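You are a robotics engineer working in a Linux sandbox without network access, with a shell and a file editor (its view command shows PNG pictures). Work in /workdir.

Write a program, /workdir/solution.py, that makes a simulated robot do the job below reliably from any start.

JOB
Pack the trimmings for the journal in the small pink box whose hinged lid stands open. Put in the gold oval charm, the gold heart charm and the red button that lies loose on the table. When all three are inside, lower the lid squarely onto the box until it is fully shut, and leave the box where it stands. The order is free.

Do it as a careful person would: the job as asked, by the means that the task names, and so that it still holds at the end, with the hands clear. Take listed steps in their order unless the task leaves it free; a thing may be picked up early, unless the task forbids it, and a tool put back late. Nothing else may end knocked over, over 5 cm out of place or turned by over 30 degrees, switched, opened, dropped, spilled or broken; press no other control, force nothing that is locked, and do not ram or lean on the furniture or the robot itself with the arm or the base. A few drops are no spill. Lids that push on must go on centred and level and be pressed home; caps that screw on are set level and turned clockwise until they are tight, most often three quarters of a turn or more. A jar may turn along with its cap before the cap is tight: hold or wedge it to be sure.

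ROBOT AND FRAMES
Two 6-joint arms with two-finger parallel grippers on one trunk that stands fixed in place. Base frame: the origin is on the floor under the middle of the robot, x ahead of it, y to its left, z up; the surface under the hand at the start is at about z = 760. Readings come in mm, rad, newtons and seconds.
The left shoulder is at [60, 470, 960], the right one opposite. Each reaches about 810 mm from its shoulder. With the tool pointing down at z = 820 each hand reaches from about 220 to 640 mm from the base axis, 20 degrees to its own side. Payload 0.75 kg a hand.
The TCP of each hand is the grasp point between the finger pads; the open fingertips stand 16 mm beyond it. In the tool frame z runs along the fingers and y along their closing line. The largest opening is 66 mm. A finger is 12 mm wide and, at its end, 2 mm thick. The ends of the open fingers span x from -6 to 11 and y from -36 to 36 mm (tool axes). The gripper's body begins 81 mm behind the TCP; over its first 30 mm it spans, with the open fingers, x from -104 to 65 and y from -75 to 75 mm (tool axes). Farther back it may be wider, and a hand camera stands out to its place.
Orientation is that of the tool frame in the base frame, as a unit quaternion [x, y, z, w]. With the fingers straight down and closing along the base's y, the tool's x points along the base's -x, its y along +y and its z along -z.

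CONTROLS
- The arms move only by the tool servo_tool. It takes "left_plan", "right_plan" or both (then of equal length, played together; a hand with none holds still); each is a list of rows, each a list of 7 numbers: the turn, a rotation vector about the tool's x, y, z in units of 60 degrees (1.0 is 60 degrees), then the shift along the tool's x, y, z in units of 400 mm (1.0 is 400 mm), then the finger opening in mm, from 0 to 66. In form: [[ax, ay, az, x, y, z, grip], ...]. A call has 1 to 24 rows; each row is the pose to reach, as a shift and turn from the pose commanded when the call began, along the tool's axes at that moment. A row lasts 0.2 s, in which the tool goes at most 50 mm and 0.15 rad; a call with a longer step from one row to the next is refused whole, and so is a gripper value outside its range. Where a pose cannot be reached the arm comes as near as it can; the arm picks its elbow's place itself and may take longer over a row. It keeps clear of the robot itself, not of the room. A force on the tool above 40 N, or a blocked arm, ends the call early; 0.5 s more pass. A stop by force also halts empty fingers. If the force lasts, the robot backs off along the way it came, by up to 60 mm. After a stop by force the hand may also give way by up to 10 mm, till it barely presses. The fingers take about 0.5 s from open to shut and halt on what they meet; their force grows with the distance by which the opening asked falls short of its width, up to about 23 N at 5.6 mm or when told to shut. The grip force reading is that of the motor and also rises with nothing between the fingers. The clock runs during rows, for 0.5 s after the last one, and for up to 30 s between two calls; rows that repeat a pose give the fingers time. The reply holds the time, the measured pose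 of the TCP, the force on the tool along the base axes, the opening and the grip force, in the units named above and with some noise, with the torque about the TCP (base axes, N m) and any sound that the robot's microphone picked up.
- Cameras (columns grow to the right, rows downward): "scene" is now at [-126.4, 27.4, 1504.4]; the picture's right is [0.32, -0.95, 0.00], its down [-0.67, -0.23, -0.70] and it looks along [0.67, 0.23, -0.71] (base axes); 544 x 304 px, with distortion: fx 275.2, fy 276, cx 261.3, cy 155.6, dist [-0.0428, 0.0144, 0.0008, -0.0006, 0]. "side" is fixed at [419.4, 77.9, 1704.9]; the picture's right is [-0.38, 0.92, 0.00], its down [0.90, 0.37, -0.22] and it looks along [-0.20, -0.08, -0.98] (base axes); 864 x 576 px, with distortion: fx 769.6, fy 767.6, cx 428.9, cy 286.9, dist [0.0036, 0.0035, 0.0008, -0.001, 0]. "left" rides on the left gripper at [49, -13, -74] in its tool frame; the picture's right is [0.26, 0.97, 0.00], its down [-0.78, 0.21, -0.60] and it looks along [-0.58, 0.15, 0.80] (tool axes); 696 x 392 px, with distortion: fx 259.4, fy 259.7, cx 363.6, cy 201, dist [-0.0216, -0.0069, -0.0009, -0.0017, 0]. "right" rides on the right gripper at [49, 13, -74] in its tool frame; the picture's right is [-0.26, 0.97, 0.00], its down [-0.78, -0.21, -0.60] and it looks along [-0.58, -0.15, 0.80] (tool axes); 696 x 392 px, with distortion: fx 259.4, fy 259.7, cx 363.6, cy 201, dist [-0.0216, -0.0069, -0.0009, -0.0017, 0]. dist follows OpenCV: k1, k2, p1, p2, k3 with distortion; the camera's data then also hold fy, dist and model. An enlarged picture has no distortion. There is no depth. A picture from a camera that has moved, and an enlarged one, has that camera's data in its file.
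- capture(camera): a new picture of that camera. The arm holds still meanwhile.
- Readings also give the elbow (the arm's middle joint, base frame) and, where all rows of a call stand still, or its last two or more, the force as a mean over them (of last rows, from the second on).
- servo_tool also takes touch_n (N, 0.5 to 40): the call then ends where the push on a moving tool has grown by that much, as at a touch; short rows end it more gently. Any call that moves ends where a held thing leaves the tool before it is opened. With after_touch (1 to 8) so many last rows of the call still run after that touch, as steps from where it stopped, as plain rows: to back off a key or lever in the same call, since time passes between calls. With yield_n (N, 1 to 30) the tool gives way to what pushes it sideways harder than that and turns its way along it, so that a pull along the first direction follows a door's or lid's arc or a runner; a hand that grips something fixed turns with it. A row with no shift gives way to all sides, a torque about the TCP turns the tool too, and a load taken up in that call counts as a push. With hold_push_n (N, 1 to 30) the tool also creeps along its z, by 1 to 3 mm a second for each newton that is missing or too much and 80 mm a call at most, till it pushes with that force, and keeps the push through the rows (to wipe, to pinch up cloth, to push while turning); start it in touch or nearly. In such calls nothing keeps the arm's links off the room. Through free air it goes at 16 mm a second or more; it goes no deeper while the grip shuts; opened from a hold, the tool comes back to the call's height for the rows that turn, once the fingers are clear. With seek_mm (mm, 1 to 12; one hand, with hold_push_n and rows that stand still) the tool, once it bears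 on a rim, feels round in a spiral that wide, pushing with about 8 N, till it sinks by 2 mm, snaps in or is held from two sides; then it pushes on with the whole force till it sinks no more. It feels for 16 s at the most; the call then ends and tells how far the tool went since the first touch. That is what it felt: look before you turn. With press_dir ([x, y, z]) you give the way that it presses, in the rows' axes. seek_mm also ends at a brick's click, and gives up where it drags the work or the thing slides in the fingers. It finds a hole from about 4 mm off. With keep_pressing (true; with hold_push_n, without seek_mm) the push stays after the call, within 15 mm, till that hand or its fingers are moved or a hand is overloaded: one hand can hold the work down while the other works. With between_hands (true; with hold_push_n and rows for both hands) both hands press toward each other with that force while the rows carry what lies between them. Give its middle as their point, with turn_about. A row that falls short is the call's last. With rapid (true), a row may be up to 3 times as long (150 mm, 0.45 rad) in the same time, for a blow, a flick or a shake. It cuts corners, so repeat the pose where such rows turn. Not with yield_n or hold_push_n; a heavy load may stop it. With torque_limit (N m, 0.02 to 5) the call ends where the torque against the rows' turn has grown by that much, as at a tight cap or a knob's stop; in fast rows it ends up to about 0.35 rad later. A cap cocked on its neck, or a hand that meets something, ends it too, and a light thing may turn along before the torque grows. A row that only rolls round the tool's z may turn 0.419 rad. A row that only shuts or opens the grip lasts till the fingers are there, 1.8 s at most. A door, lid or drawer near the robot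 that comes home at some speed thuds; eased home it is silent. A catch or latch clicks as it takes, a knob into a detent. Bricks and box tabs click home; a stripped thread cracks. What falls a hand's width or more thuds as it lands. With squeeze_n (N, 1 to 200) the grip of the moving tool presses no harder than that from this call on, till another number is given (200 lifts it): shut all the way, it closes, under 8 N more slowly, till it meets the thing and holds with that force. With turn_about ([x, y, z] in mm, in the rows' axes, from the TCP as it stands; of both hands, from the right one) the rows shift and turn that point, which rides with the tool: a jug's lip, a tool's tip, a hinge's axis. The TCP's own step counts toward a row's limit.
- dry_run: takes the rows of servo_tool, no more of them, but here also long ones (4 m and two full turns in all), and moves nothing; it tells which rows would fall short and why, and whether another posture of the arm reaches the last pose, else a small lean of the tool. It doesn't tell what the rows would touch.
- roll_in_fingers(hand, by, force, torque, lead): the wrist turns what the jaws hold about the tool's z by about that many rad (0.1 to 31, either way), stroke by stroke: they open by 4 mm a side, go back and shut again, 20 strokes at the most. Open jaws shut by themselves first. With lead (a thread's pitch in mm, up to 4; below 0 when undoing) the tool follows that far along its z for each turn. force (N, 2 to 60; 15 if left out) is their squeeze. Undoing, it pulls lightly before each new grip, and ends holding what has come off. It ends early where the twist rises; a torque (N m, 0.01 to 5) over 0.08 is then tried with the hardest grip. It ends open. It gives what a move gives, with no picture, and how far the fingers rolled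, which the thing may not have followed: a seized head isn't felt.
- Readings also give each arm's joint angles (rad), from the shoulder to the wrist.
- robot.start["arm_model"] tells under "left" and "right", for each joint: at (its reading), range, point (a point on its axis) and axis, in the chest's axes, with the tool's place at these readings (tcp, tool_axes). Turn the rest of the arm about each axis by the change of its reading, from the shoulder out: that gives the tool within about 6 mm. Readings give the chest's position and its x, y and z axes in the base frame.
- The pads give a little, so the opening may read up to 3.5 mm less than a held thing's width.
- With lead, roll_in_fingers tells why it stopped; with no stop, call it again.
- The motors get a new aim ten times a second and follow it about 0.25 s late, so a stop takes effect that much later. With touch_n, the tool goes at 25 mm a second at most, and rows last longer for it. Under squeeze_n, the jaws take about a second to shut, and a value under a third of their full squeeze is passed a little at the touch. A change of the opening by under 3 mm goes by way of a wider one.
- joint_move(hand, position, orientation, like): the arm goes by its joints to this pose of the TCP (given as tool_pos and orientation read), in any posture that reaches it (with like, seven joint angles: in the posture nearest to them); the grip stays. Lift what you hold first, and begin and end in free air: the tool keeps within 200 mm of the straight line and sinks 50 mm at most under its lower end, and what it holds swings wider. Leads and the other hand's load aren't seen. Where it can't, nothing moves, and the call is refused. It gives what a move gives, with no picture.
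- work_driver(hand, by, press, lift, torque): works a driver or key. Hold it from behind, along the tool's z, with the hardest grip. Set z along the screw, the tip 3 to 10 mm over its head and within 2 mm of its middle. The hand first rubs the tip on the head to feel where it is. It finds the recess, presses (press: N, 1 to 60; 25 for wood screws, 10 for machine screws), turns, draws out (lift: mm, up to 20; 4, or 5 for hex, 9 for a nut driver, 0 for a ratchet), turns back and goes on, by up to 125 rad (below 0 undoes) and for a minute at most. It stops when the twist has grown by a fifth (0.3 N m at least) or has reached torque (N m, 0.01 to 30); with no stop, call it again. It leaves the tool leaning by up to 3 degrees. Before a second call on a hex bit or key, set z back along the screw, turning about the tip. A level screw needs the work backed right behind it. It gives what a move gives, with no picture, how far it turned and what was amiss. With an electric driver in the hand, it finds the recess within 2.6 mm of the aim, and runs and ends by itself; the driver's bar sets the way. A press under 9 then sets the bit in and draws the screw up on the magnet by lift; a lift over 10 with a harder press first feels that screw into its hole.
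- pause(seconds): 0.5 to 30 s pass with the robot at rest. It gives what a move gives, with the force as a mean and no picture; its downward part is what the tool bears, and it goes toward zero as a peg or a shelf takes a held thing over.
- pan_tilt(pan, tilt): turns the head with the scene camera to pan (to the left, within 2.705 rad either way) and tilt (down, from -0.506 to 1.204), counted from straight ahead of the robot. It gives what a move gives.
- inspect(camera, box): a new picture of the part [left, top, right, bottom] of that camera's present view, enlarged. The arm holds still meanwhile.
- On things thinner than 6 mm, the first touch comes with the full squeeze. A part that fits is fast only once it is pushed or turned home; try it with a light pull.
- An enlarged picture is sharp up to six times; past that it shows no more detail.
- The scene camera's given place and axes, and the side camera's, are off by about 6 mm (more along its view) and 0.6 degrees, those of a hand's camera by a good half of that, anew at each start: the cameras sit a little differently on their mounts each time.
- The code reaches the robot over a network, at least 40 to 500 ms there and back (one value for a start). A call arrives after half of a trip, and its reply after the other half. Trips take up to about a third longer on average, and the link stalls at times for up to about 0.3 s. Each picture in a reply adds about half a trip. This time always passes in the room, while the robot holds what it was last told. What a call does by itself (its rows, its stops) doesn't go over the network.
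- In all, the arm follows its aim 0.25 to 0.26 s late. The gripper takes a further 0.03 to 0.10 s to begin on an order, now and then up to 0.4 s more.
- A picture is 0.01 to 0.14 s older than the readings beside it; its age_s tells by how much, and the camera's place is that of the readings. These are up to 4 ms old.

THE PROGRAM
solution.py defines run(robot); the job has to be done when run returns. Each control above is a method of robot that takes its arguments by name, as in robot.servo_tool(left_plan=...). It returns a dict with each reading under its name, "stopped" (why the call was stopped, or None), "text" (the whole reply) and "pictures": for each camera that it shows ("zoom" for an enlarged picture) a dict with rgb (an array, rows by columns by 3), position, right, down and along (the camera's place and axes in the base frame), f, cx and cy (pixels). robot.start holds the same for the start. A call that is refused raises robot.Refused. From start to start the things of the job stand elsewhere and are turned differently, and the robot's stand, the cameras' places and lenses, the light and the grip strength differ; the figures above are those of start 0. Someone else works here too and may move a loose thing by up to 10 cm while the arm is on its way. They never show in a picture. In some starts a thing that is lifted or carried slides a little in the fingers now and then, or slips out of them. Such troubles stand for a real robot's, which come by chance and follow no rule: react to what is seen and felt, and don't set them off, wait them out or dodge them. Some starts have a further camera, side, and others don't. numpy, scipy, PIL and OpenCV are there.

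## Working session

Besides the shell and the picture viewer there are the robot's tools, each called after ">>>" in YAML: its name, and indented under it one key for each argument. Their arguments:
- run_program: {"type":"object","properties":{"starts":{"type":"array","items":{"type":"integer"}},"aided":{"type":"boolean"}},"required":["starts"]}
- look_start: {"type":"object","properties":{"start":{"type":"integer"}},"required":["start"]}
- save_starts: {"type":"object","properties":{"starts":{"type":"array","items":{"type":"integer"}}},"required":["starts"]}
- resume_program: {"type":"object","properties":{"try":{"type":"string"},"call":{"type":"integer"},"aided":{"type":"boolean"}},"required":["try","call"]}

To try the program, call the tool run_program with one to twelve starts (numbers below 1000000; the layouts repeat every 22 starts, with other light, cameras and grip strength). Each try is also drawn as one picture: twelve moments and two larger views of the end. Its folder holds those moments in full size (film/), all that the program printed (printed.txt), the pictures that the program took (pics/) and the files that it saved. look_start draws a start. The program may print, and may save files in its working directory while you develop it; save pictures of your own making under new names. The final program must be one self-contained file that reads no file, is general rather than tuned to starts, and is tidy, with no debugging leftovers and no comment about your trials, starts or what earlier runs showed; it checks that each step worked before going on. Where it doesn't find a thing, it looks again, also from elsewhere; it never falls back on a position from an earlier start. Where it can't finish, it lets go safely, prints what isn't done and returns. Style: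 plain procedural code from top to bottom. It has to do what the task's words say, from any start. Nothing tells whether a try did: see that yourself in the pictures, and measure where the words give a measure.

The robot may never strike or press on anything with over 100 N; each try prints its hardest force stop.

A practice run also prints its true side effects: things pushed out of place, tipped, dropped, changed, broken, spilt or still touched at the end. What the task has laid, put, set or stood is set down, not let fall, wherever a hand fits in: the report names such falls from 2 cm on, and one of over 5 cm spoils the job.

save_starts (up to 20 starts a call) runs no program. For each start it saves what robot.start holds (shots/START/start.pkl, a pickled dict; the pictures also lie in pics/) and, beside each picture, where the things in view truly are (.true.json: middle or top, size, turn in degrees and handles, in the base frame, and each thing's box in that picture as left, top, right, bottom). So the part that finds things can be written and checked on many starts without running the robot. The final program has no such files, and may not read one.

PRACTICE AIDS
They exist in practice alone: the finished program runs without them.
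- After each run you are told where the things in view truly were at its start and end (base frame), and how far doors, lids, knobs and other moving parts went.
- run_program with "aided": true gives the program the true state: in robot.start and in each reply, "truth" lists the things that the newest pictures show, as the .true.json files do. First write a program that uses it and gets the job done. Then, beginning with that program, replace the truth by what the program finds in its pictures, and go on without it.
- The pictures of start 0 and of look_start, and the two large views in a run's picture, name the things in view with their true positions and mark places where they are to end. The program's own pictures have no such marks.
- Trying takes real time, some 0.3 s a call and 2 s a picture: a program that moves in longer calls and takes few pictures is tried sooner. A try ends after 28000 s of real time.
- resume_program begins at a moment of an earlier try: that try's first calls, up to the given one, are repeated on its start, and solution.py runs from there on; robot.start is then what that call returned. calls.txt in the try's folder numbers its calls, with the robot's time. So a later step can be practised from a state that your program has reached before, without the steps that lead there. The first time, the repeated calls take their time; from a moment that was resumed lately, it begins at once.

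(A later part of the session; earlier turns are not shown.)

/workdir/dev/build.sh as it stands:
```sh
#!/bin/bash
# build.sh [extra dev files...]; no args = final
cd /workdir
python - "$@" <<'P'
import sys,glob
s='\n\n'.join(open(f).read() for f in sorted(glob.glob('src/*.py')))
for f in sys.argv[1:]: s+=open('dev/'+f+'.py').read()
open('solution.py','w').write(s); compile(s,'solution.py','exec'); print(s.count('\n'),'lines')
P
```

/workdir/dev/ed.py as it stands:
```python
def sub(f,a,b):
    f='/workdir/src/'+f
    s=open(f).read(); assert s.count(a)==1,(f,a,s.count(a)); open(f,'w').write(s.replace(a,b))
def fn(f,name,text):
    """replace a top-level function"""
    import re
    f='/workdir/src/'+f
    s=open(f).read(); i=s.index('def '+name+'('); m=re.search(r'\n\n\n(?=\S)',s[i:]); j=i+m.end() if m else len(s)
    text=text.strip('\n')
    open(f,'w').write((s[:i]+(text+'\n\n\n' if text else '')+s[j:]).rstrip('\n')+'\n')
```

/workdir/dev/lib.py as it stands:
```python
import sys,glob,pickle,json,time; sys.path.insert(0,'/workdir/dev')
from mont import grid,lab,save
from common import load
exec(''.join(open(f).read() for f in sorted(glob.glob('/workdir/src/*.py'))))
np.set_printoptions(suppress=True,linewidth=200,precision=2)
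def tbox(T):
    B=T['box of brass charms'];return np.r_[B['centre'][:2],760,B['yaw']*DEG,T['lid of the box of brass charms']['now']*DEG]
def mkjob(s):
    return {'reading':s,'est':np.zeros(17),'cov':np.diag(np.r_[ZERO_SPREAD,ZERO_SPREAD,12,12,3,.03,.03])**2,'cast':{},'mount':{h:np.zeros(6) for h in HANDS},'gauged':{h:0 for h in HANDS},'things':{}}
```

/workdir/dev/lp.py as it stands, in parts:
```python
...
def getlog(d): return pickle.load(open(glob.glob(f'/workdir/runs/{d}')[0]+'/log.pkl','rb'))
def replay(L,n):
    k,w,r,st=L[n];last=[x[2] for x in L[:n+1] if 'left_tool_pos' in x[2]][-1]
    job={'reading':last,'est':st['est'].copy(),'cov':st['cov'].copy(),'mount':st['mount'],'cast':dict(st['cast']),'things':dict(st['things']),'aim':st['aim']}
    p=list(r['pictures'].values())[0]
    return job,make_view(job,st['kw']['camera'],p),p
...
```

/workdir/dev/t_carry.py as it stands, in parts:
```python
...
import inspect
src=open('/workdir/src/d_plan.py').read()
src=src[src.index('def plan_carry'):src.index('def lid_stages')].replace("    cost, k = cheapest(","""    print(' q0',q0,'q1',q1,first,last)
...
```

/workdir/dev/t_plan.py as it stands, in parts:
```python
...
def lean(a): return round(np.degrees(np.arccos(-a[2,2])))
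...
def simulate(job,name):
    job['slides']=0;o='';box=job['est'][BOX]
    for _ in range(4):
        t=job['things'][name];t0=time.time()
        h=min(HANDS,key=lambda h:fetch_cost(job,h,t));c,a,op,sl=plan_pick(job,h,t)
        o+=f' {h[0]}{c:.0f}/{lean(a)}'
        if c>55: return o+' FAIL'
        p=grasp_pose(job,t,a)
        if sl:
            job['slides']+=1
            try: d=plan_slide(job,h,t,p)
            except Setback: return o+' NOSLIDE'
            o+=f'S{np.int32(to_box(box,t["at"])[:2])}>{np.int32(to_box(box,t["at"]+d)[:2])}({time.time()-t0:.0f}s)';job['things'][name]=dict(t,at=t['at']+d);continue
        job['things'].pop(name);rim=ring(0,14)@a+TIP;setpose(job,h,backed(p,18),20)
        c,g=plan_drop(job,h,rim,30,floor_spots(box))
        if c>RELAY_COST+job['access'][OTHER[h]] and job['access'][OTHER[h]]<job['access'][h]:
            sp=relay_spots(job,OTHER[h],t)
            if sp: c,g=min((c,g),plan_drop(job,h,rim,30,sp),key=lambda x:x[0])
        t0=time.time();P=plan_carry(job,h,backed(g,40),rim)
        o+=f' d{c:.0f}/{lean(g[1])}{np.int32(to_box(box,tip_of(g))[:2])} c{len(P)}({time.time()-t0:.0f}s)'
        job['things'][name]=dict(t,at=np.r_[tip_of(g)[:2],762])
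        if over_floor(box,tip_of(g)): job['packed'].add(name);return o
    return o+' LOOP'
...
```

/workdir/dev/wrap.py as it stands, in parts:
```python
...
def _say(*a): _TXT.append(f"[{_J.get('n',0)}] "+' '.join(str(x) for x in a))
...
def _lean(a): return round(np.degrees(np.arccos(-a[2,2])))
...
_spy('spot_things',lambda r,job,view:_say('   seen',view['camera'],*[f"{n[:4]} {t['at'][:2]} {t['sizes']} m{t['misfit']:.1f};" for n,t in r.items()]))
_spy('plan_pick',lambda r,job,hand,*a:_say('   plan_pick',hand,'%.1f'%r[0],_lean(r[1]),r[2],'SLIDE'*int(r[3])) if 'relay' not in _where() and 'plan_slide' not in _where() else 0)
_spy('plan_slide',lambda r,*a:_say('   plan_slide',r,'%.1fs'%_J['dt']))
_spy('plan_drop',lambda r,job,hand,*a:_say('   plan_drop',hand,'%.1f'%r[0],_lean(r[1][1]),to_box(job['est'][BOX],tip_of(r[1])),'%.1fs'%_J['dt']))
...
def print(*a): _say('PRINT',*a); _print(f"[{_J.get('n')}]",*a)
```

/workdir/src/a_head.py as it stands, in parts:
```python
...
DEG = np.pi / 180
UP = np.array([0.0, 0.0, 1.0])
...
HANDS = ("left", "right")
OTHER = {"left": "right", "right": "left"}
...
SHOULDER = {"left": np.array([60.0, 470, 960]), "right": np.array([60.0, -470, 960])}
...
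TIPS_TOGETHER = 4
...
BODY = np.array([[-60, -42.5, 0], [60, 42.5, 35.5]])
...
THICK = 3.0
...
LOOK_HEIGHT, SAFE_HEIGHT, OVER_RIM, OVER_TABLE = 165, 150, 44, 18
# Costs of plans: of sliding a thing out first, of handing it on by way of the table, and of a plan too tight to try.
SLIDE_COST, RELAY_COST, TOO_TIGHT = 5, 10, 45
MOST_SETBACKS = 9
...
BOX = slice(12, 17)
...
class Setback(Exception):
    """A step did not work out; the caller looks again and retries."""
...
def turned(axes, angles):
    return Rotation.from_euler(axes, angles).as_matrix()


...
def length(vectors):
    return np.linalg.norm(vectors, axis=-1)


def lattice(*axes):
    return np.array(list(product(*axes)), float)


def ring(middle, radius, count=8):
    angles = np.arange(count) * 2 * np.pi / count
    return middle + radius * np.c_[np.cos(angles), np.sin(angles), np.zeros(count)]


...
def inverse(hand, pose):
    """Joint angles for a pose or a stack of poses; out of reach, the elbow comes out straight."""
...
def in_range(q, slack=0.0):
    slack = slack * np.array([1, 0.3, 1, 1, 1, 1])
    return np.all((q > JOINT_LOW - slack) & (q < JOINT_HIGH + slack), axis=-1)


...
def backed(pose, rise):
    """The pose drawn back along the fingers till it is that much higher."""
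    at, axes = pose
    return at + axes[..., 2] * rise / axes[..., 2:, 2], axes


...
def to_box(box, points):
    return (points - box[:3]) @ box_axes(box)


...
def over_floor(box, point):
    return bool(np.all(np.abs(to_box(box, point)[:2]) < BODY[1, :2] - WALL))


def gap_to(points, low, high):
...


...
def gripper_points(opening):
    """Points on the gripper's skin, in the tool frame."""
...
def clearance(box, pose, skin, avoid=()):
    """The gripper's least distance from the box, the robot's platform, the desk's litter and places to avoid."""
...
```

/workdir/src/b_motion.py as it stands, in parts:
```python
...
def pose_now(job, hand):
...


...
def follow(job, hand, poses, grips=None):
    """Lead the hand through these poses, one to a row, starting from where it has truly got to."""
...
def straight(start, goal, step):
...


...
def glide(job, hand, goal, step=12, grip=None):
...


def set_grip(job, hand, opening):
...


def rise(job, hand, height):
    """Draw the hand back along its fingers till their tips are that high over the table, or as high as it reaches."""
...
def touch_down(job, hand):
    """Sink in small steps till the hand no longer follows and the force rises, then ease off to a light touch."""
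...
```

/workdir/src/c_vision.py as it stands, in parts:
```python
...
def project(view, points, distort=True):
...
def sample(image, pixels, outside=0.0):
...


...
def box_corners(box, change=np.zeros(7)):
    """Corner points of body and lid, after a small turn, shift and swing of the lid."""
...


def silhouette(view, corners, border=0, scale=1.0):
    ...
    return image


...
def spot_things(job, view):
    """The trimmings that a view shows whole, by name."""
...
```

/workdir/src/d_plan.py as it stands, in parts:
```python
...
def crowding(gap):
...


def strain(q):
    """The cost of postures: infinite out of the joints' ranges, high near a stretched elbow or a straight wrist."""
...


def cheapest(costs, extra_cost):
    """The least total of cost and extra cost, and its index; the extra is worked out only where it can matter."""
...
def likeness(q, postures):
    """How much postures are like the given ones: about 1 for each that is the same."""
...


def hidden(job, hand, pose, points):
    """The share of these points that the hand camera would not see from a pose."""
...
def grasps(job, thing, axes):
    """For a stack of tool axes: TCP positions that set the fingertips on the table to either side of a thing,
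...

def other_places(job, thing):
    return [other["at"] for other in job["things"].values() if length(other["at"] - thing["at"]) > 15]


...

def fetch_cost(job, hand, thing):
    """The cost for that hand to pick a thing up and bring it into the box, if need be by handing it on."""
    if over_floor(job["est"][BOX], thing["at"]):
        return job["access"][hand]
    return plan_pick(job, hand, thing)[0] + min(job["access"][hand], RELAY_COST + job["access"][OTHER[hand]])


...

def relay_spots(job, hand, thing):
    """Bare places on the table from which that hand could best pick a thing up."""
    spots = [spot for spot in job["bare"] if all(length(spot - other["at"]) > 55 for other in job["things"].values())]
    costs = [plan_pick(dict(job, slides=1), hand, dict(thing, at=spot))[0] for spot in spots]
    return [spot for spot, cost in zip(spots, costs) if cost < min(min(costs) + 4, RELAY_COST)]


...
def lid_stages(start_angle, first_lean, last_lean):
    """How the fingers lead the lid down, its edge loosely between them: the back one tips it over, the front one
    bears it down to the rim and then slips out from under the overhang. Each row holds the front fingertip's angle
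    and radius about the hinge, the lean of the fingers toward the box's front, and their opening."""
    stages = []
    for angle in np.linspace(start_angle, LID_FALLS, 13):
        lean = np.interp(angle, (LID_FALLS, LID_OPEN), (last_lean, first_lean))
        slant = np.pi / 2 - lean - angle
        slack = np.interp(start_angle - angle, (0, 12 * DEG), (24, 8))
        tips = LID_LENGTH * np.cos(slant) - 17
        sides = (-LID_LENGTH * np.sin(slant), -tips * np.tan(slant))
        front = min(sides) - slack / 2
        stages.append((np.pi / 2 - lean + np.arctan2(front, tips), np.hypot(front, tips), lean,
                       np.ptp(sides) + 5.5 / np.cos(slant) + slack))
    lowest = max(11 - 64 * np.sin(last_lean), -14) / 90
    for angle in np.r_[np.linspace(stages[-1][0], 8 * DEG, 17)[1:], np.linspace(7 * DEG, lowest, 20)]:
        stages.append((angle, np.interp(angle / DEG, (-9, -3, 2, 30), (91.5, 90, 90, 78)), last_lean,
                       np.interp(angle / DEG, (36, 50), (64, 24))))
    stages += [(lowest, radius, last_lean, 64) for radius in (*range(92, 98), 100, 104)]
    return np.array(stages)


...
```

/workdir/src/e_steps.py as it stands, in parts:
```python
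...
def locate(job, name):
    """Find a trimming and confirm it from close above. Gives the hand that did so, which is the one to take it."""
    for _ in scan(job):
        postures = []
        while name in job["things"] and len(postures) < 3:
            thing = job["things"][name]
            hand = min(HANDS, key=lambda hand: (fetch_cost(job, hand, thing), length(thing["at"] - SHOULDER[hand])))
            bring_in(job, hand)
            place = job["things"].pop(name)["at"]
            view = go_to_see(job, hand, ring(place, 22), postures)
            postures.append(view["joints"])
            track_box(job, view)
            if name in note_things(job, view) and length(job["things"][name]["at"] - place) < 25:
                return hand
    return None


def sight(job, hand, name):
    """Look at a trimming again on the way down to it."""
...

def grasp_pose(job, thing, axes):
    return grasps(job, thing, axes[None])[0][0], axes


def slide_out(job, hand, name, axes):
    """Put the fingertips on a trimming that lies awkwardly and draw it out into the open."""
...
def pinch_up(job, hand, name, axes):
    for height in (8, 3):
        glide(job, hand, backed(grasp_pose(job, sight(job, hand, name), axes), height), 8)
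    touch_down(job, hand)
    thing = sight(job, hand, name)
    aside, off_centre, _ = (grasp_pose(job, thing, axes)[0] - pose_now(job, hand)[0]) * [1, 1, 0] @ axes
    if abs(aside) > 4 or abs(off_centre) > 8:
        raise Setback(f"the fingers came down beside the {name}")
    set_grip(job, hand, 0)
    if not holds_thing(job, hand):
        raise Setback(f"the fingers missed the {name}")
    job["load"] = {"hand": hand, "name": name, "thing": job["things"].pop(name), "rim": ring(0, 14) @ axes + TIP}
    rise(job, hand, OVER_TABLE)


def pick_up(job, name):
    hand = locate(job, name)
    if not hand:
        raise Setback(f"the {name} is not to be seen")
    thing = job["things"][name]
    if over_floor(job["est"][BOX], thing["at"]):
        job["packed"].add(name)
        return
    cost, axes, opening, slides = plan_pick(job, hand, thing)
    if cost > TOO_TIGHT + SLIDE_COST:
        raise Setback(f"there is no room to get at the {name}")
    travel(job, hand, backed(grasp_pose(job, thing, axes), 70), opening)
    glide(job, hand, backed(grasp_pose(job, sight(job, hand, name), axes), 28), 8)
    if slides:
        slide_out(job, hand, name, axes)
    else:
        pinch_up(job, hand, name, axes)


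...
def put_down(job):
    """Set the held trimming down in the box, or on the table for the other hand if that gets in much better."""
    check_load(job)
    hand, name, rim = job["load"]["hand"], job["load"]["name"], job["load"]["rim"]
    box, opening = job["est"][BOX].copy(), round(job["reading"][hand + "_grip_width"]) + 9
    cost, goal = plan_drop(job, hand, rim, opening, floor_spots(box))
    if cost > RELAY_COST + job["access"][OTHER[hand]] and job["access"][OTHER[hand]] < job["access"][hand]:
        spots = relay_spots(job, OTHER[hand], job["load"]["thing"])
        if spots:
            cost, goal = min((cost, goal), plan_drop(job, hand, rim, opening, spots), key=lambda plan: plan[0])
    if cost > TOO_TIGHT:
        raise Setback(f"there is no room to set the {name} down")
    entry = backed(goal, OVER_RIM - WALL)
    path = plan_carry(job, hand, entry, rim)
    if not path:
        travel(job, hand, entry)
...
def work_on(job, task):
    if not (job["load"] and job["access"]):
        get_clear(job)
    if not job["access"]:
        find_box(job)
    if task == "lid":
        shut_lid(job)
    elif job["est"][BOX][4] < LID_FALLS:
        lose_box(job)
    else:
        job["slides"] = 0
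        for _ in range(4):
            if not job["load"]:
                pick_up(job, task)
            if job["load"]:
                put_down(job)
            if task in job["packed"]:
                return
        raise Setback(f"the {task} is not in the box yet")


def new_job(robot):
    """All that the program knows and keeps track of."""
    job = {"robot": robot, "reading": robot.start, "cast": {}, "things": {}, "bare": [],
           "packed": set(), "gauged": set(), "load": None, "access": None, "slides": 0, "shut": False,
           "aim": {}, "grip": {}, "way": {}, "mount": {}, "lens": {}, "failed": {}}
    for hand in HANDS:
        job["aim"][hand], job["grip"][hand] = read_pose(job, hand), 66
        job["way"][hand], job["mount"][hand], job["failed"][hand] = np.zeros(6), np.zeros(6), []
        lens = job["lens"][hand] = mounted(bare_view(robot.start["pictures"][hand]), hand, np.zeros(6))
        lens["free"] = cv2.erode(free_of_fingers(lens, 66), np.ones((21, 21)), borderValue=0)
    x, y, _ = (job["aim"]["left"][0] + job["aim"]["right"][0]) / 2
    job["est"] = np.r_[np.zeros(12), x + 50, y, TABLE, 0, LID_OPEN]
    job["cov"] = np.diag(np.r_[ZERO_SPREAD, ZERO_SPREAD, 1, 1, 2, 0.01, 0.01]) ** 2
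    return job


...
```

View /workdir/dev/m.png

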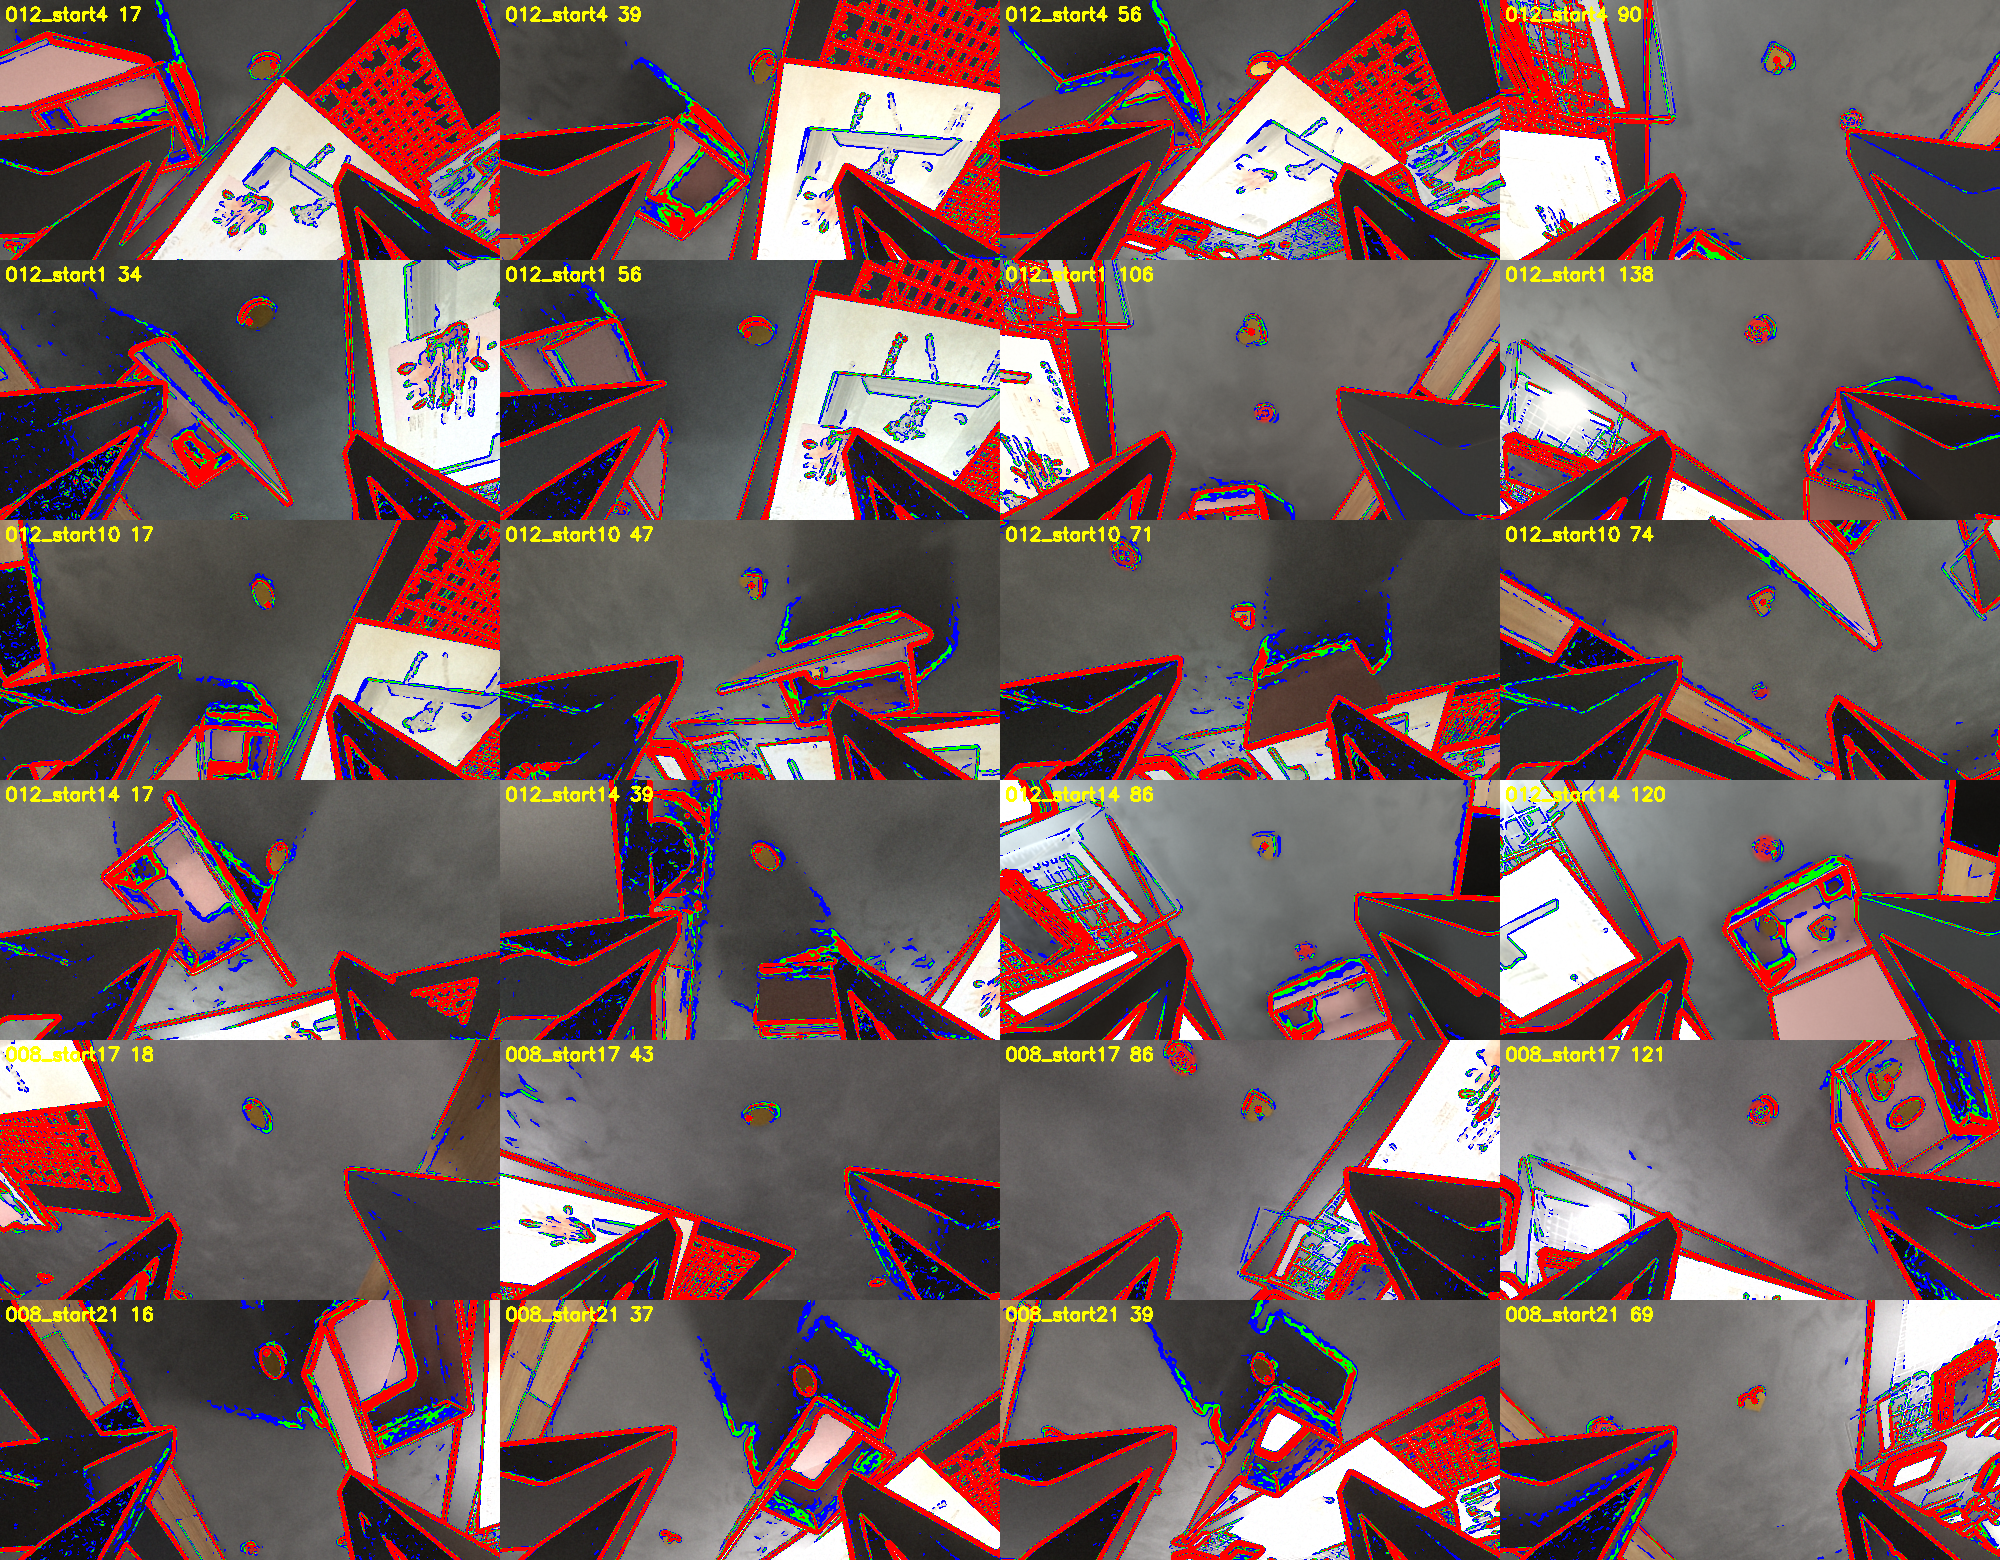

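```bash
cd /workdir && grep "^\[\(5[0-9]\|6[0-9]\)\]" runs/012_start10/trace.txt | cut -c1-200; grep "^\[\(4[0-9]\|5[0-4]\)\]" runs/012_start1/trace.txt | cut -c1-200; for s in 10 4 14; do grep "plan_lid\|lead_lid\|TEXT" runs/012_start$s/trace.txt | cut -c1-220 | sed 's/shut_lid>lead_lid_down//' | grep -v "lid [1-9][0-9]"; done;  python dev/lp.py 012_start10 2 1 50-60
```

```text
[50]    gauge {} True share 0.84 [442.8  12.9 758.8  99.4 104.8] [-0.4 -0.2  0.3  4.2  0.5 -0.6]
[50]    seen left hear [345.  -60.2] [25.  19.4] m0.2;
[51] pick_up>glide l 6 tip(box) [-56.4 119.5  33.4] err [ 1.8 -2.1  3.6] dq [-3.5 -2.6 -7.8  5.8 -1.2 -2.2] F [-5.4, 14.0, 4.0] g 42.7 clr 34 lid 105.0
[52]    gauge {} True share 0.81 [442.9  12.8 758.7  99.2 104.7] [-0.4 -0.2  0.3  4.2  0.5 -0.6]
[52]    seen left hear [345.5 -60.5] [25.3 19.7] m0.1;
[52]    plan_slide [-25.   43.3   0. ] 6.6s
[53] pick_up>slide_out l (4,) tip(box) [-57.8 117.5  33.1] F [-3.6, 8.8, 3.4] g 3.6 0.0
[54] pick_up>slide_out>glide l 3 tip(box) [-54.5 113.5  13.6] err [-1.4  0.9 -0.2] dq [ 0.9 -4.9  9.8  2.  -3.1 -1.4] F [-7.3, 17.2, 4.5] g 3.6 clr 27 lid 105.0
[55] pick_up>slide_out>glide l 1 tip(box) [-57.2 109.4   8.3] err [ 0.4 -1.   0.5] dq [ -0.2   5.  -12.    2.6   6.9  -5.4] F [-8.5, 22.0, 4.2] g 3.6 clr 21 lid 105.0
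[56] pick_up>slide_out>touch_down l (array([-0. , -0. , -1.5]),) tip(box) [-57.7 109.4   8.3] F [-4.2, 6.2, 4.6] g 3.6 0.1
[57] pick_up>slide_out>touch_down l (array([-0. , -0. , -1.5]),) tip(box) [-57.4 109.4   6.9] F [-7.2, 16.3, 5.6] g 3.6 0.1
[58] pick_up>slide_out>touch_down l (array([-0. , -0. , -1.5]),) tip(box) [-57.7 109.3   6.9] F [-5.2, 10.9, 6.9] g 3.6 0.1
[59] pick_up>slide_out>touch_down l (array([-0. , -0. , -1.5]),) tip(box) [-58.9 109.1   6.9] F [-0.9, 1.6, 6.6] g 3.6 0.0
[60] pick_up>slide_out>touch_down l (array([-0. , -0. , -1.5]),) tip(box) [-58.9 108.9   6.8] F [-3.1, 5.6, 8.3] g 3.6 0.1
[61] pick_up>slide_out>touch_down l (array([-0. , -0. , -1.5]),) tip(box) [-59.4 108.7   6.7] F [-5.3, 10.5, 9.7] g 3.6 0.1
[62] pick_up>slide_out>touch_down l (array([0. , 0. , 2.9]),) tip(box) [-59.5 108.2   6.9] F [-4.5, 10.3, 7.0] g 3.6 0.1
[63] pick_up>slide_out>touch_down l (array([0., 0., 2.]),) tip(box) [-59.5 108.2   7. ] F [-4.2, 10.2, 6.3] g 3.6 0.0
[64] pick_up>slide_out>touch_down l (array([0. , 0. , 1.8]),) tip(box) [-59.4 108.2   7. ] F [-0.5, 1.6, 4.2] g 3.6 0.1
[65] pick_up>slide_out l 4 tip(box) [-41.8 114.4   6.9] err [0.2 0.4 2.9] dq [-0.1 -5.4  0.7 -0.3  5.7  1.5] F [9.3, -23.8, -5.9] g 3.6 clr 21 lid 105.0
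[66] pick_up>slide_out l 4 tip(box) [-25.3 122.7   3.9] err [-1.5 -0.3 -0. ] dq [ 1.6  1.8 -5.   6.3  7.1 -2.3] F [7.4, -21.2, -4.5] g 3.6 clr 22 lid 105.0
[67] pick_up>slide_out l 3 tip(box) [-11.  124.5   3.9] err [ 1.3  1.7 -0.1] dq [ -1.3  -4.8  12.2 -10.3  -9.    7.1] F [7.6, -19.1, -5.6] g 3.6 clr 21 lid 105.0
[68] pick_up>slide_out>rise>glide l 3 tip(box) [ -8.  139.7  37.4] err [ 0.9  0.5 -2.6] dq [-1.9  5.2 -0.3 -0.9 -3.1 -1.4] F [6.6, -18.8, -7.8] g 3.6 clr 19 lid 105.0
[68]    plan_pick left 5.0 20 42.0 
[68]    plan_pick right 4.6 20 42.0 
[69] pick_up>locate>go_to_see>travel>rise>glide l 9 tip(box) [  1.5 190.9 148.3] err [-1.2  1.2 -1.7] dq [ 2.2 -0.3  6.3 -1.5 -0.4 -0.8] F [2.2, -1.3, -7.4] g 3.6 clr 84 lid 105.0
[40] pick_up>slide_out l (4,) tip(box) [-26.6 118.2  28.2] F [-8.6, 5.1, 3.9] g 4.0 0.1
[41] pick_up>slide_out>glide l 2 tip(box) [-23.1 112.8  16.4] err [ 1.4 -0.9  2.6] dq [ 0.3 -2.5 -5.6 -0.8  3.4  0.6] F [5.3, -2.5, 5.4] g 4.0 clr 28 lid 105.0
[42] pick_up>slide_out>glide l 2 tip(box) [-24.4 109.7   7.8] err [0.1 0.8 0. ] dq [-1.5 -4.4  8.3  1.4 -7.7 -2.3] F [5.1, -1.1, 6.0] g 4.0 clr 19 lid 105.0
[43] pick_up>slide_out>touch_down l (array([-0. , -0. , -1.5]),) tip(box) [-24.7 109.6   6.3] F [5.8, -2.2, 5.6] g 4.0 0.1
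[44] pick_up>slide_out>touch_down l (array([-0. , -0. , -1.5]),) tip(box) [-24.7 109.4   5.9] F [-5.0, 4.2, 7.7] g 4.0 0.1
[45] pick_up>slide_out>touch_down l (array([-0. , -0. , -1.5]),) tip(box) [-24.6 109.    5.6] F [-16.5, 11.6, 8.3] g 4.0 0.0
[46] pick_up>slide_out>touch_down l (array([-0. , -0. , -1.5]),) tip(box) [-24.5 109.1   5.5] F [-11.3, 7.4, 10.2] g 4.0 0.2
[47] pick_up>slide_out>touch_down l (array([0. , 0. , 3.1]),) tip(box) [-24.4 109.    5.6] F [-10.9, 7.5, 7.9] g 4.0 0.1
[48] pick_up>slide_out>touch_down l (array([0. , 0. , 2.3]),) tip(box) [-24.4 108.9   5.8] F [-7.8, 6.1, 5.5] g 4.0 0.0
[49] pick_up>slide_out>touch_down l (array([0. , 0. , 1.5]),) tip(box) [-24.5 108.7   5.8] F [-6.4, 3.6, 4.1] g 4.0 0.0
[50] pick_up>slide_out l 4 tip(box) [-24.5 125.    5.9] err [-0.9 -2.4  3.1] dq [ 3.2 -4.2 -2.2  4.1  5.6  8.7] F [-20.4, 9.7, 4.9] g 4.0 clr 24 lid 105.0
[51] pick_up>slide_out l 4 tip(box) [-25.6 143.4   5.6] err [-0.3 -3.   2.8] dq [ 3.9 -6.   1.6  4.7 -2.6 -3.5] F [-22.7, 8.9, 8.2] g 4.0 clr 31 lid 105.0
[52] pick_up>slide_out l 3 tip(box) [-27.2 157.4   5.6] err [-0.  -2.6  2.8] dq [ 2.8 -6.7  3.2  5.4 -4.2  1.4] F [-23.0, 7.5, 9.9] g 4.0 clr 36 lid 105.0
[53] pick_up>slide_out>rise>glide l 3 tip(box) [-36.3 176.9  37.9] err [ 2.5  6.2 -2.1] dq [ -8.    0.8   2.6 -12.8  -2.5  -1. ] F [-3.2, 0.1, -8.8] g 4.0 clr 69 lid 105.0
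[53]    plan_pick left 0.1 0 38.0 
[53]    plan_pick right inf 20 39.0 
[54] pick_up>locate>go_to_see>travel>rise>glide l 9 tip(box) [-49.4 223.6 153.2] err [ 0.4 -0.5  3.2] dq [  1.2  -0.3 -11.   -0.8   7.    5.8] F [-34.0, 10.9, -5.4] g 4.0 clr 147 lid 105.0
[140]    plan_lid left 2.2 [ 0. 20. 20.  0. 18.]
[140]    plan_lid right 6.9 [  0.  15. -40. 180. -18.]
[306]  l 4 tip(box) [ 16.  -16.4  54.1] err [ 1.6 -1.9  2.6] dq [-0.1 -2.  -3.3  4.2 -5.2  0.1] F [-19.2, 15.0, 1.4] g 64.3 clr 7 lid 7.6
[307]  l 4 tip(box) [ 18.5 -15.4  46.7] err [ 0.2  0.4 -0.3] dq [-0.3  0.5 -0.5 -1.3  0.6  3.5] F [-2.0, 1.7, 3.6] g 64.6 clr 3 lid 2.6
[308] TEXT None thud t: 481.9
[308]  l 4 tip(box) [ 18.9 -14.7  42.1] err [-0.6  0.7 -0.2] dq [-1.2 -5.5 12.5  4.1 -6.8 -2.8] F [-10.1, 7.6, 4.3] g 64.3 clr 2 lid -0.0
[309]  l 4 tip(box) [ 16.7 -16.7  34.9] err [ 1.4 -1.2 -2.8] dq [ 0.7  8.3 -7.3 -0.4 -6.  -1.9] F [5.5, -4.7, 4.0] g 64.3 clr 4 lid -0.0
[310]  l 4 tip(box) [ 19.5 -17.1  34.8] err [-2.6  0.9 -2.3] dq [ -0.1  -5.9  21.5   6.9 -10.   -1. ] F [-3.8, 2.6, 3.1] g 64.3 clr 4 lid -0.0
[311]  l 4 tip(box) [ 17.8 -29.3  38.9] err [ 0.9 -0.2  2.9] dq [  0.1   3.3 -17.3  -4.4  14.2   1.3] F [-22.0, 16.2, 2.3] g 64.3 clr 16 lid -0.0
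[142] TEXT stopped in row 4 (left hand): the held thing left the tool; the commanded pose is now the measured one None t: 245.5
[250]    plan_lid left 7.2 [ 0. 10. 20.  0.  0.]
[250]    plan_lid right 2.3 [  0.  25. -30.   0. -18.]
[342]  r 4 tip(box) [-19.3 -16.9  50.9] err [-0.3 -1.4 -2.9] dq [ 0.3 -2.  12.  -2.1 -8.8 -1.2] F [-15.2, -13.6, 3.2] g 64.3 clr 2 lid 4.4
[343]  r 4 tip(box) [-18.4 -17.2  47.3] err [ 0.5 -0.8 -1.2] dq [-1.3  0.9  2.   0.7 -1.6 -2.8] F [-15.1, -14.5, 4.9] g 64.3 clr 2 lid 2.0
[344] TEXT None thud t: 569.1
[344]  r 4 tip(box) [-17.4 -15.8  43.3] err [-0.5  0.9  0.1] dq [ 1.4  1.3 -2.3  0.5 -0.   1.4] F [-20.7, -18.9, 3.0] g 64.3 clr 1 lid -0.0
[345]  r 4 tip(box) [-19.  -14.7  37.4] err [-2.4  0.2 -0.5] dq [ 1.4  1.1 -1.3  1.4  8.3 -1.3] F [1.0, 1.5, 5.0] g 64.3 clr 0 lid -0.0
[346]  r 4 tip(box) [-18.5 -18.1  38. ] err [-2.3  0.6  0.7] dq [ 1.6 -1.1  0.4  3.6  6.2 -0.9] F [-23.7, -20.3, 3.6] g 64.3 clr 3 lid -0.0
[347]  r 4 tip(box) [-19.6 -28.4  34.9] err [-1.6 -1.1 -0.9] dq [ 0.8 -6.6 15.9  2.3 -6.5 -2.2] F [-22.4, -19.6, 3.9] g 64.3 clr 14 lid -0.0
[154]    plan_lid left 6.4 [  0.  15. -40.   0.   0.]
[154]    plan_lid right 0.8 [ 15.  25. -10.   0.   0.]
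[171]  r 4 tip(box) [ -0.4 -16.   55.8] err [ 0.2 -1.  -1.4] dq [-0.9  2.1 -0.1 -3.5  1.8  4.4] F [-2.0, -0.8, 4.0] g 63.8 clr 6 lid 8.5
[172]  r 4 tip(box) [  0.4 -16.4  52.6] err [0.7 0.1 0.6] dq [-1.3  0.8 -3.7  0.3  3.7 -2.3] F [1.8, 2.2, 5.8] g 63.8 clr 4 lid 6.2
[173]  r 4 tip(box) [ -0.1 -17.6  45.8] err [ 0.5 -1.2 -0.9] dq [-1.3 -1.6  7.2  0.8 -8.2 -0.1] F [3.3, 2.2, 5.8] g 63.8 clr 4 lid 1.3
[174]  r 4 tip(box) [ -0.5 -16.   42.4] err [-0.3  0.4  1. ] dq [ 1.4 -2.3  1.  -1.4 -1.5 -2.4] F [2.0, 1.8, 5.8] g 63.8 clr 2 lid -0.0
[175]  r 4 tip(box) [ -1.4 -17.6  34.7] err [-0.8 -1.1 -1.4] dq [-0.5 -0.1  4.9  2.9 -1.3 -0.1] F [-1.5, -0.3, 4.9] g 63.8 clr 4 lid -0.0
[176]  r 4 tip(box) [ -0.7 -19.5  35.5] err [-0.5  0.6 -0. ] dq [  3.7   0.7  -3.  -12.7   1.5  10.7] F [11.6, 13.7, -7.1] g 63.8 clr 6 lid -0.0
[177]  r 4 tip(box) [ -1.1 -30.   33.8] err [-0.5 -1.1 -0.3] dq [-0.1 -1.4  2.7 -3.3  1.7  5.3] F [11.2, 13.9, -6.7] g 63.8 clr 16 lid -0.0
```

```bash
cd /workdir && python - <<'E'
import sys; sys.path.insert(0,'/workdir/dev')
from ed import *
sub('a_head.py','SLIDE_COST, RELAY_COST, TOO_TIGHT = 5, 10, 45','SLIDE_COST, RELAY_COST, TOO_TIGHT = 3, 10, 45')
fn('d_plan.py','plan_pick','''
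def litter_near(job, place, radius):
    return min(np.sum(length(job["litter"] - place) < radius), 15)


def plan_pick(job, hand, thing, sliding=False):
    """The cost, tool axes and opening of the best way down to a thing on the table, to pinch it or to slide it.
    To get hold of so thin an edge, the fingers have to stand nearly upright, and both on the bare table."""
    box, avoid = job["est"][BOX], other_places(job, thing)
    if sliding:
        options = lattice(range(0, 360, 20), range(-56, 57, 8), [20])
    else:
        options = lattice(range(0, 360, 10), range(-20, 21, 5), (20, 10))
    axes = turned("ZY", (options[:, :2] + [0, 180]) * DEG)
    at, widths, skews = grasps(job, thing, axes)
    openings = np.round(widths + options[:, 2])
    q = inverse(hand, (at, axes))
    costs = strain(q) + 3 * likeness(q, job["failed"][hand])
    if sliding:
        costs += SLIDE_COST + (options[:, 1] / 25) ** 2
    else:
        costs += (options[:, 1] / 7) ** 2 + (skews / 2.5) ** 2 + widths - widths.min() + (20 - options[:, 2]) / 2
        costs += litter_near(job, thing["at"], 30) + sum(8 * (length(miss - thing["at"]) < 25) for miss in job["misses"])
    costs[~in_range(inverse(hand, backed((at, axes), SAFE_HEIGHT)), 0.1)] = np.inf

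    def extra_cost(k):
        poses = [backed((at[k], axes[k]), height) for height in (0, 25, 50, 80, 120)]
        skins = [gripper_points(TIPS_TOGETHER if sliding else openings[k])] + [gripper_points(openings[k])] * 4
        gap = min(clearance(box, pose, skin, avoid) for pose, skin in zip(poses, skins))
        return crowding(gap) + 20 * max(hidden(job, hand, pose, ring(thing["at"], 14)) for pose in poses[:4])
    cost, k = cheapest(costs, extra_cost)
    return cost, axes[k], openings[k]
''')
fn('d_plan.py','fetch_cost','''
def onward_cost(job, hand):
    """The cost of bringing what that hand holds into the box, if need be by handing it on."""
    return min(job["access"][hand], RELAY_COST + job["access"][OTHER[hand]])


def choose_hand(job, thing):
    def cost(hand):
        if over_floor(job["est"][BOX], thing["at"]):
            return job["access"][hand]
        sliding = SLIDE_COST + plan_pick(job, hand, thing, sliding=True)[0]
        return min(plan_pick(job, hand, thing)[0], sliding) + onward_cost(job, hand)
    return min(HANDS, key=lambda hand: (cost(hand), length(thing["at"] - SHOULDER[hand])))
''')
fn('d_plan.py','plan_slide','''
def plan_slide(job, hand, thing):
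    """The cost, tool axes, opening and shift with which the fingertips best draw a thing out to where it can be
    picked up; the cost includes that of the picking."""
    first_cost, axes, opening = plan_pick(job, hand, thing, sliding=True)
    at = grasp_pose(job, thing, axes)[0] + THICK * UP
    skin = np.vstack([gripper_points(TIPS_TOGETHER), (ring(thing["at"], 12) - at) @ axes])
    shifts, parts = np.vstack([ring(0, 50, 12), ring(0, 85, 12)]), np.linspace(0.25, 1, 4)
    costs = strain(inverse(hand, (at + shifts, axes))) + length(shifts) / 60
    for k, shift in enumerate(shifts):
        costs[k] += min([60] + [length(thing["at"] + shift - spot) for spot in job["bare"]]) / 30
        costs[k] += sum(litter_near(job, thing["at"] + shift * t, 16) for t in parts)

    def extra_cost(k):
        gaps = [clearance(job["est"][BOX], (at + shifts[k] * t, axes), skin, other_places(job, thing)) for t in parts]
        if min(gaps) < 2:
            return np.inf
        moved = dict(thing, at=thing["at"] + shifts[k])
        return crowding(min(gaps)) + min(plan_pick(job, taker, moved)[0] + onward_cost(job, taker) for taker in HANDS)
    cost, k = cheapest(costs, extra_cost)
    return first_cost + cost - onward_cost(job, hand), axes, opening, shifts[k]
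''')
fn('e_steps.py','grasp_pose','')
sub('d_plan.py','def other_places(','''def grasp_pose(job, thing, axes):
    return grasps(job, thing, axes[None])[0][0], axes


def other_places(''')
fn('d_plan.py','relay_spots','''
def relay_spots(job, hand):
    """Bare places on the table from which that hand could best pick a thing up."""
    spots = [spot for spot in job["bare"] if all(length(spot - other["at"]) > 55 for other in job["things"].values())]
    costs = [plan_pick(job, hand, {"at": spot, "outline": ring(0, 11, 36)[:, :2]})[0] for spot in spots]
    return [spot for spot, cost in zip(spots, costs) if cost < min(min(costs) + 2, RELAY_COST)]
''')
sub('e_steps.py','relay_spots(job, OTHER[hand], job["load"]["thing"])','relay_spots(job, OTHER[hand])')
sub('d_plan.py','np.linspace(7 * DEG, lowest, 20)]','np.linspace(7 * DEG, lowest, 32)]')
s=open('/workdir/src/c_vision.py').read()
s+='''

def litter_edges(job, view, place):
    """Points on the table round a place where a view shows sharp edges, other than those of box and trimmings."""
    box = job["est"][BOX]
    shade = np.log(cv2.GaussianBlur(view["rgb"].mean(axis=2), (0, 0), 1) + 10)
    table = cv2.erode(view["free"] * (1 - silhouette(view, box_corners(box))), np.ones((17, 17)))
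    points = lattice(place[0] + np.arange(-120, 121, 3), place[1] + np.arange(-120, 121, 3), box[2:3])
    points = points[gap_to(to_box(box, points), *BODY) > 20]
    for thing in job["things"].values():
        points = points[length(points - thing["at"]) > 20]
    return points[sample(np.hypot(*np.gradient(shade)) * table, project(view, points)) > 0.052]
'''
open('/workdir/src/c_vision.py','w').write(s)
sub('e_steps.py','''["at"] - place) < 25:
''','''["at"] - place) < 25:
                job["litter"] = litter_edges(job, view, place)
''')
sub('e_steps.py','''            thing = job["things"][name]
            hand = min(HANDS, key=lambda hand: (fetch_cost(job, hand, thing), length(thing["at"] - SHOULDER[hand])))
''','''            hand = choose_hand(job, job["things"][name])
''')
fn('e_steps.py','slide_out','''
def slide_out(job, hand, name, axes, shift):
    """Put the fingertips on a trimming that lies awkwardly, a little behind its middle, and draw it into the open."""
    thing = sight(job, hand, name)
    top = grasp_pose(job, thing, axes)[0] + THICK * UP - 3 * shift / length(shift)
    set_grip(job, hand, TIPS_TOGETHER)
    for height in (9, 3):
        glide(job, hand, backed((top, axes), height), 8)
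    touch_down(job, hand)
    job["things"][name] = dict(thing, at=thing["at"] + shift)
    pressed = pose_now(job, hand)[0] - 3 * UP
    path = straight((pressed, axes), (pressed + shift, axes), 5)
    for k in range(0, len(path), 4):
        follow(job, hand, path[k:k + 4])
    rise(job, hand, 40)
''')
sub('e_steps.py','''        raise Setback(f"the fingers missed''','''        job["misses"].append(thing["at"])
        raise Setback(f"the fingers missed''')
sub('e_steps.py','''    cost, axes, opening, slides = plan_pick(job, hand, thing)
    if cost > TOO_TIGHT + SLIDE_COST:''','''    plans = [plan_pick(job, hand, thing) + (None,)]
    if plans[0][0] > 2 * SLIDE_COST:
        plans.append(plan_slide(job, hand, thing))
    cost, axes, opening, shift = min(plans, key=lambda plan: plan[0])
    if cost > TOO_TIGHT:''')
sub('e_steps.py','''    if slides:
        slide_out(job, hand, name, axes)
    else:
        pinch_up(job, hand, name, axes)''','''    if shift is None:
        pinch_up(job, hand, name, axes)
    else:
        slide_out(job, hand, name, axes, shift)''')
sub('e_steps.py','''        job["slides"] = 0
''','')
sub('e_steps.py','"slides": 0, "shut": False,','"shut": False,')
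sub('e_steps.py','"bare": [],\n','"bare": [],\n           "litter": np.zeros((0, 3)), "misses": [],\n')
s=open('dev/t_plan.py').read()
a=s.index("        h=min(HANDS");b=s.index("            o+=f'S{")
s=s[:a]+'''        h=choose_hand(job,t);P=[plan_pick(job,h,t)+(None,)]
        if P[0][0]>2*SLIDE_COST: P.append(plan_slide(job,h,t))
        c,a,op,d=min(P,key=lambda x:x[0])
        o+=f' {h[0]}{c:.0f}/{lean(a)}'
        if c>45: return o+' FAIL'
        p=grasp_pose(job,t,a)
        if d is not None:
'''+s[b:]
open('dev/t_plan.py','w').write(s)
s=open('dev/wrap.py').read()
s=s.replace("lambda r,job,hand,*a:_say('   plan_pick',hand,'%.1f'%r[0],_lean(r[1]),r[2],'SLIDE'*int(r[3]))","lambda r,job,hand,*a,**k:_say('   plan_pick',hand,'%.1f'%r[0],_lean(r[1]),r[2],k,'litter',litter_near(job,a[0]['at'],30))").replace("plan_slide',r,","plan_slide','%.1f'%r[0],_lean(r[1]),r[3],")
open('dev/wrap.py','w').write(s)
E
export OMP_NUM_THREADS=1; (python dev/t_plan.py 1 2 4 8 9 10 13 > /tmp/a.txt 2>&1 & python dev/t_plan.py 12 14 15 16 17 19 21 > /tmp/b.txt 2>&1; wait); cat /tmp/a.txt /tmp/b.txt; dev/build.sh wrap; python - <<'E'
import sys; sys.path.insert(0,'/workdir/dev')
from lp import *
for d in '012_start4 012_start1 012_start10 012_start14 008_start17 008_start21 008_start14 008_start6'.split():
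    L=getlog(d);o=[]
    for n,(k,w,r,st) in enumerate(L):
        if k=='capture' and 'pick_up>locate>go_to_see' in w:
            job,v,p=replay(L,n);job['things']=spot_things(job,v)
            for nm,t in job['things'].items():
                if nm not in st['things']:
                    job['litter']=litter_edges(job,v,t['at']);o.append((n,nm[:1],int(litter_near(job,t['at'],30))))
    print(d,o)
E
```

```text
1  l8/24S[-25 110]>[-102  145](6s) l0/0 d4/23[23  7] c28(1s) | r0/0 d3/34[-27   6] c18(0s) | r0/0 d6/15[-2 -4] c14(0s) | lid 0.0
2  l0/0 d3/28[24  8] c19(0s) | r7/32S[86 75]>[136  72](7s) r1/5 d4/20[-21   4] c34(0s) | l0/0 d10/17[ 0 13] c30(0s) | lid 0.4
Traceback (most recent call last):
  File "/workdir/dev/t_plan.py", line 40, in <module>
    print(n,' |'.join(simulate(job,k) for k in list(job['things'])),'| lid %.1f'%min(plan_lid(job,h)[0] for h in HANDS),flush=True)
            ~~~~~~~~~^^^^^^^^^^^^^^^^^^^^^^^^^^^^^^^^^^^^^^^^^^^^^^
  File "/workdir/dev/t_plan.py", line 40, in <genexpr>
    print(n,' |'.join(simulate(job,k) for k in list(job['things'])),'| lid %.1f'%min(plan_lid(job,h)[0] for h in HANDS),flush=True)
                      ~~~~~~~~^^^^^^^
  File "/workdir/dev/t_plan.py", line 30, in simulate
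    sp=relay_spots(job,OTHER[h],t)
TypeError: relay_spots() takes 2 positional arguments but 3 were given
12  l10/32S[-3 94]>[ 20 176](15s) l0/0 d3/30[26  5] c23(0s) | r0/0 d7/19[-13   5] c16(0s) | r0/0 d12/17[-6  6] c15(0s) | lid 1.6
14  l9/32S[10 91]>[ 32 173](18s) l0/0 d6/24[28 -7] c27(1s) | r0/0 d4/27[-22  12] c14(0s) | r1/0 d2/15[ 7 12] c27(0s) | lid 0.8
15  l7/32S[-62  98]>[-131   49](7s) l1/5 d3/27[-23   5] c17(0s) | r0/0 d13/32[-26   5] c15(0s) | r0/0 d8/19[ 2 -7] c23(0s) | lid 0.0
16  l6/24S[-80 102]>[-137   39](4s) l0/0 d4/26[24  9] c20(0s) | r0/0 d4/26[-23   9] c21(0s) | r0/0 d6/15[ 0 -4] c12(0s) | lid 0.2
17  r1/0 d3/32[27  9] c26(0s) | r1/5 d6/13[-15   2] c32(1s) | r6/24S[ 68 109]>[ 64 159](11s) r0/0 d11/18[ 3 16] c32(1s) | lid 0.0
19  l6/24S[-76 112]>[-126  119](10s) l0/0 d3/34[27  6] c41(0s) | r0/0 d4/27[-26   6] c17(0s) | r0/0 d3/14[ 0 -1] c8(0s) | lid 1.6
21  l9/32S[53 89]>[135  69](14s) l1/5 d3/30[-26  10] c18(0s) | l24/32S[-192  104]>[-144  118](0s) l10/15 d8/13[11  5] c41(1s) | l6/15 d11/14[5 3] c36(1s) | lid 0.9
1460 lines
012_start4 [(17, 'o', 15), (39, 'o', 15), (56, 'o', 15), (90, 'h', 0), (122, 'h', 0), (147, 'h', 0), (149, 'h', 0), (154, 'b', 0), (186, 'b', 0), (219, 'o', 15)]
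012_start1 [(34, 'o', 0), (56, 'o', 0), (106, 'h', 0), (138, 'b', 0)]
012_start10 [(17, 'o', 0), (47, 'h', 0), (71, 'h', 0), (74, 'h', 0), (109, 'b', 0)]
012_start14 [(17, 'o', 5), (39, 'o', 0), (86, 'h', 0), (120, 'b', 0)]
008_start17 [(18, 'o', 0), (43, 'o', 0), (86, 'h', 0), (121, 'b', 0)]
008_start21 [(16, 'o', 0), (37, 'o', 0), (39, 'o', 0), (69, 'h', 0), (89, 'h', 0), (105, 'h', 0), (138, 'h', 0), (169, 'b', 0), (192, 'b', 15), (216, 'b', 13), (240, 'b', 15)]
008_start14 [(17, 'o', 5), (37, 'o', 0), (39, 'o', 1), (109, 'o', 0), (131, 'h', 0), (170, 'b', 0), (243, 'o', 0), (245, 'o', 0), (350, 'o', 0), (479, 'o', 0)]
008_start6 [(18, 'o', 0), (31, 'o', 0), (76, 'h', 0), (106, 'b', 0)]
```

```bash
cd /workdir && sed -i 's/relay_spots(job,OTHER\[h\],t)/relay_spots(job,OTHER[h])/' dev/t_plan.py; dev/build.sh wrap
```

```text
1460 lines
```

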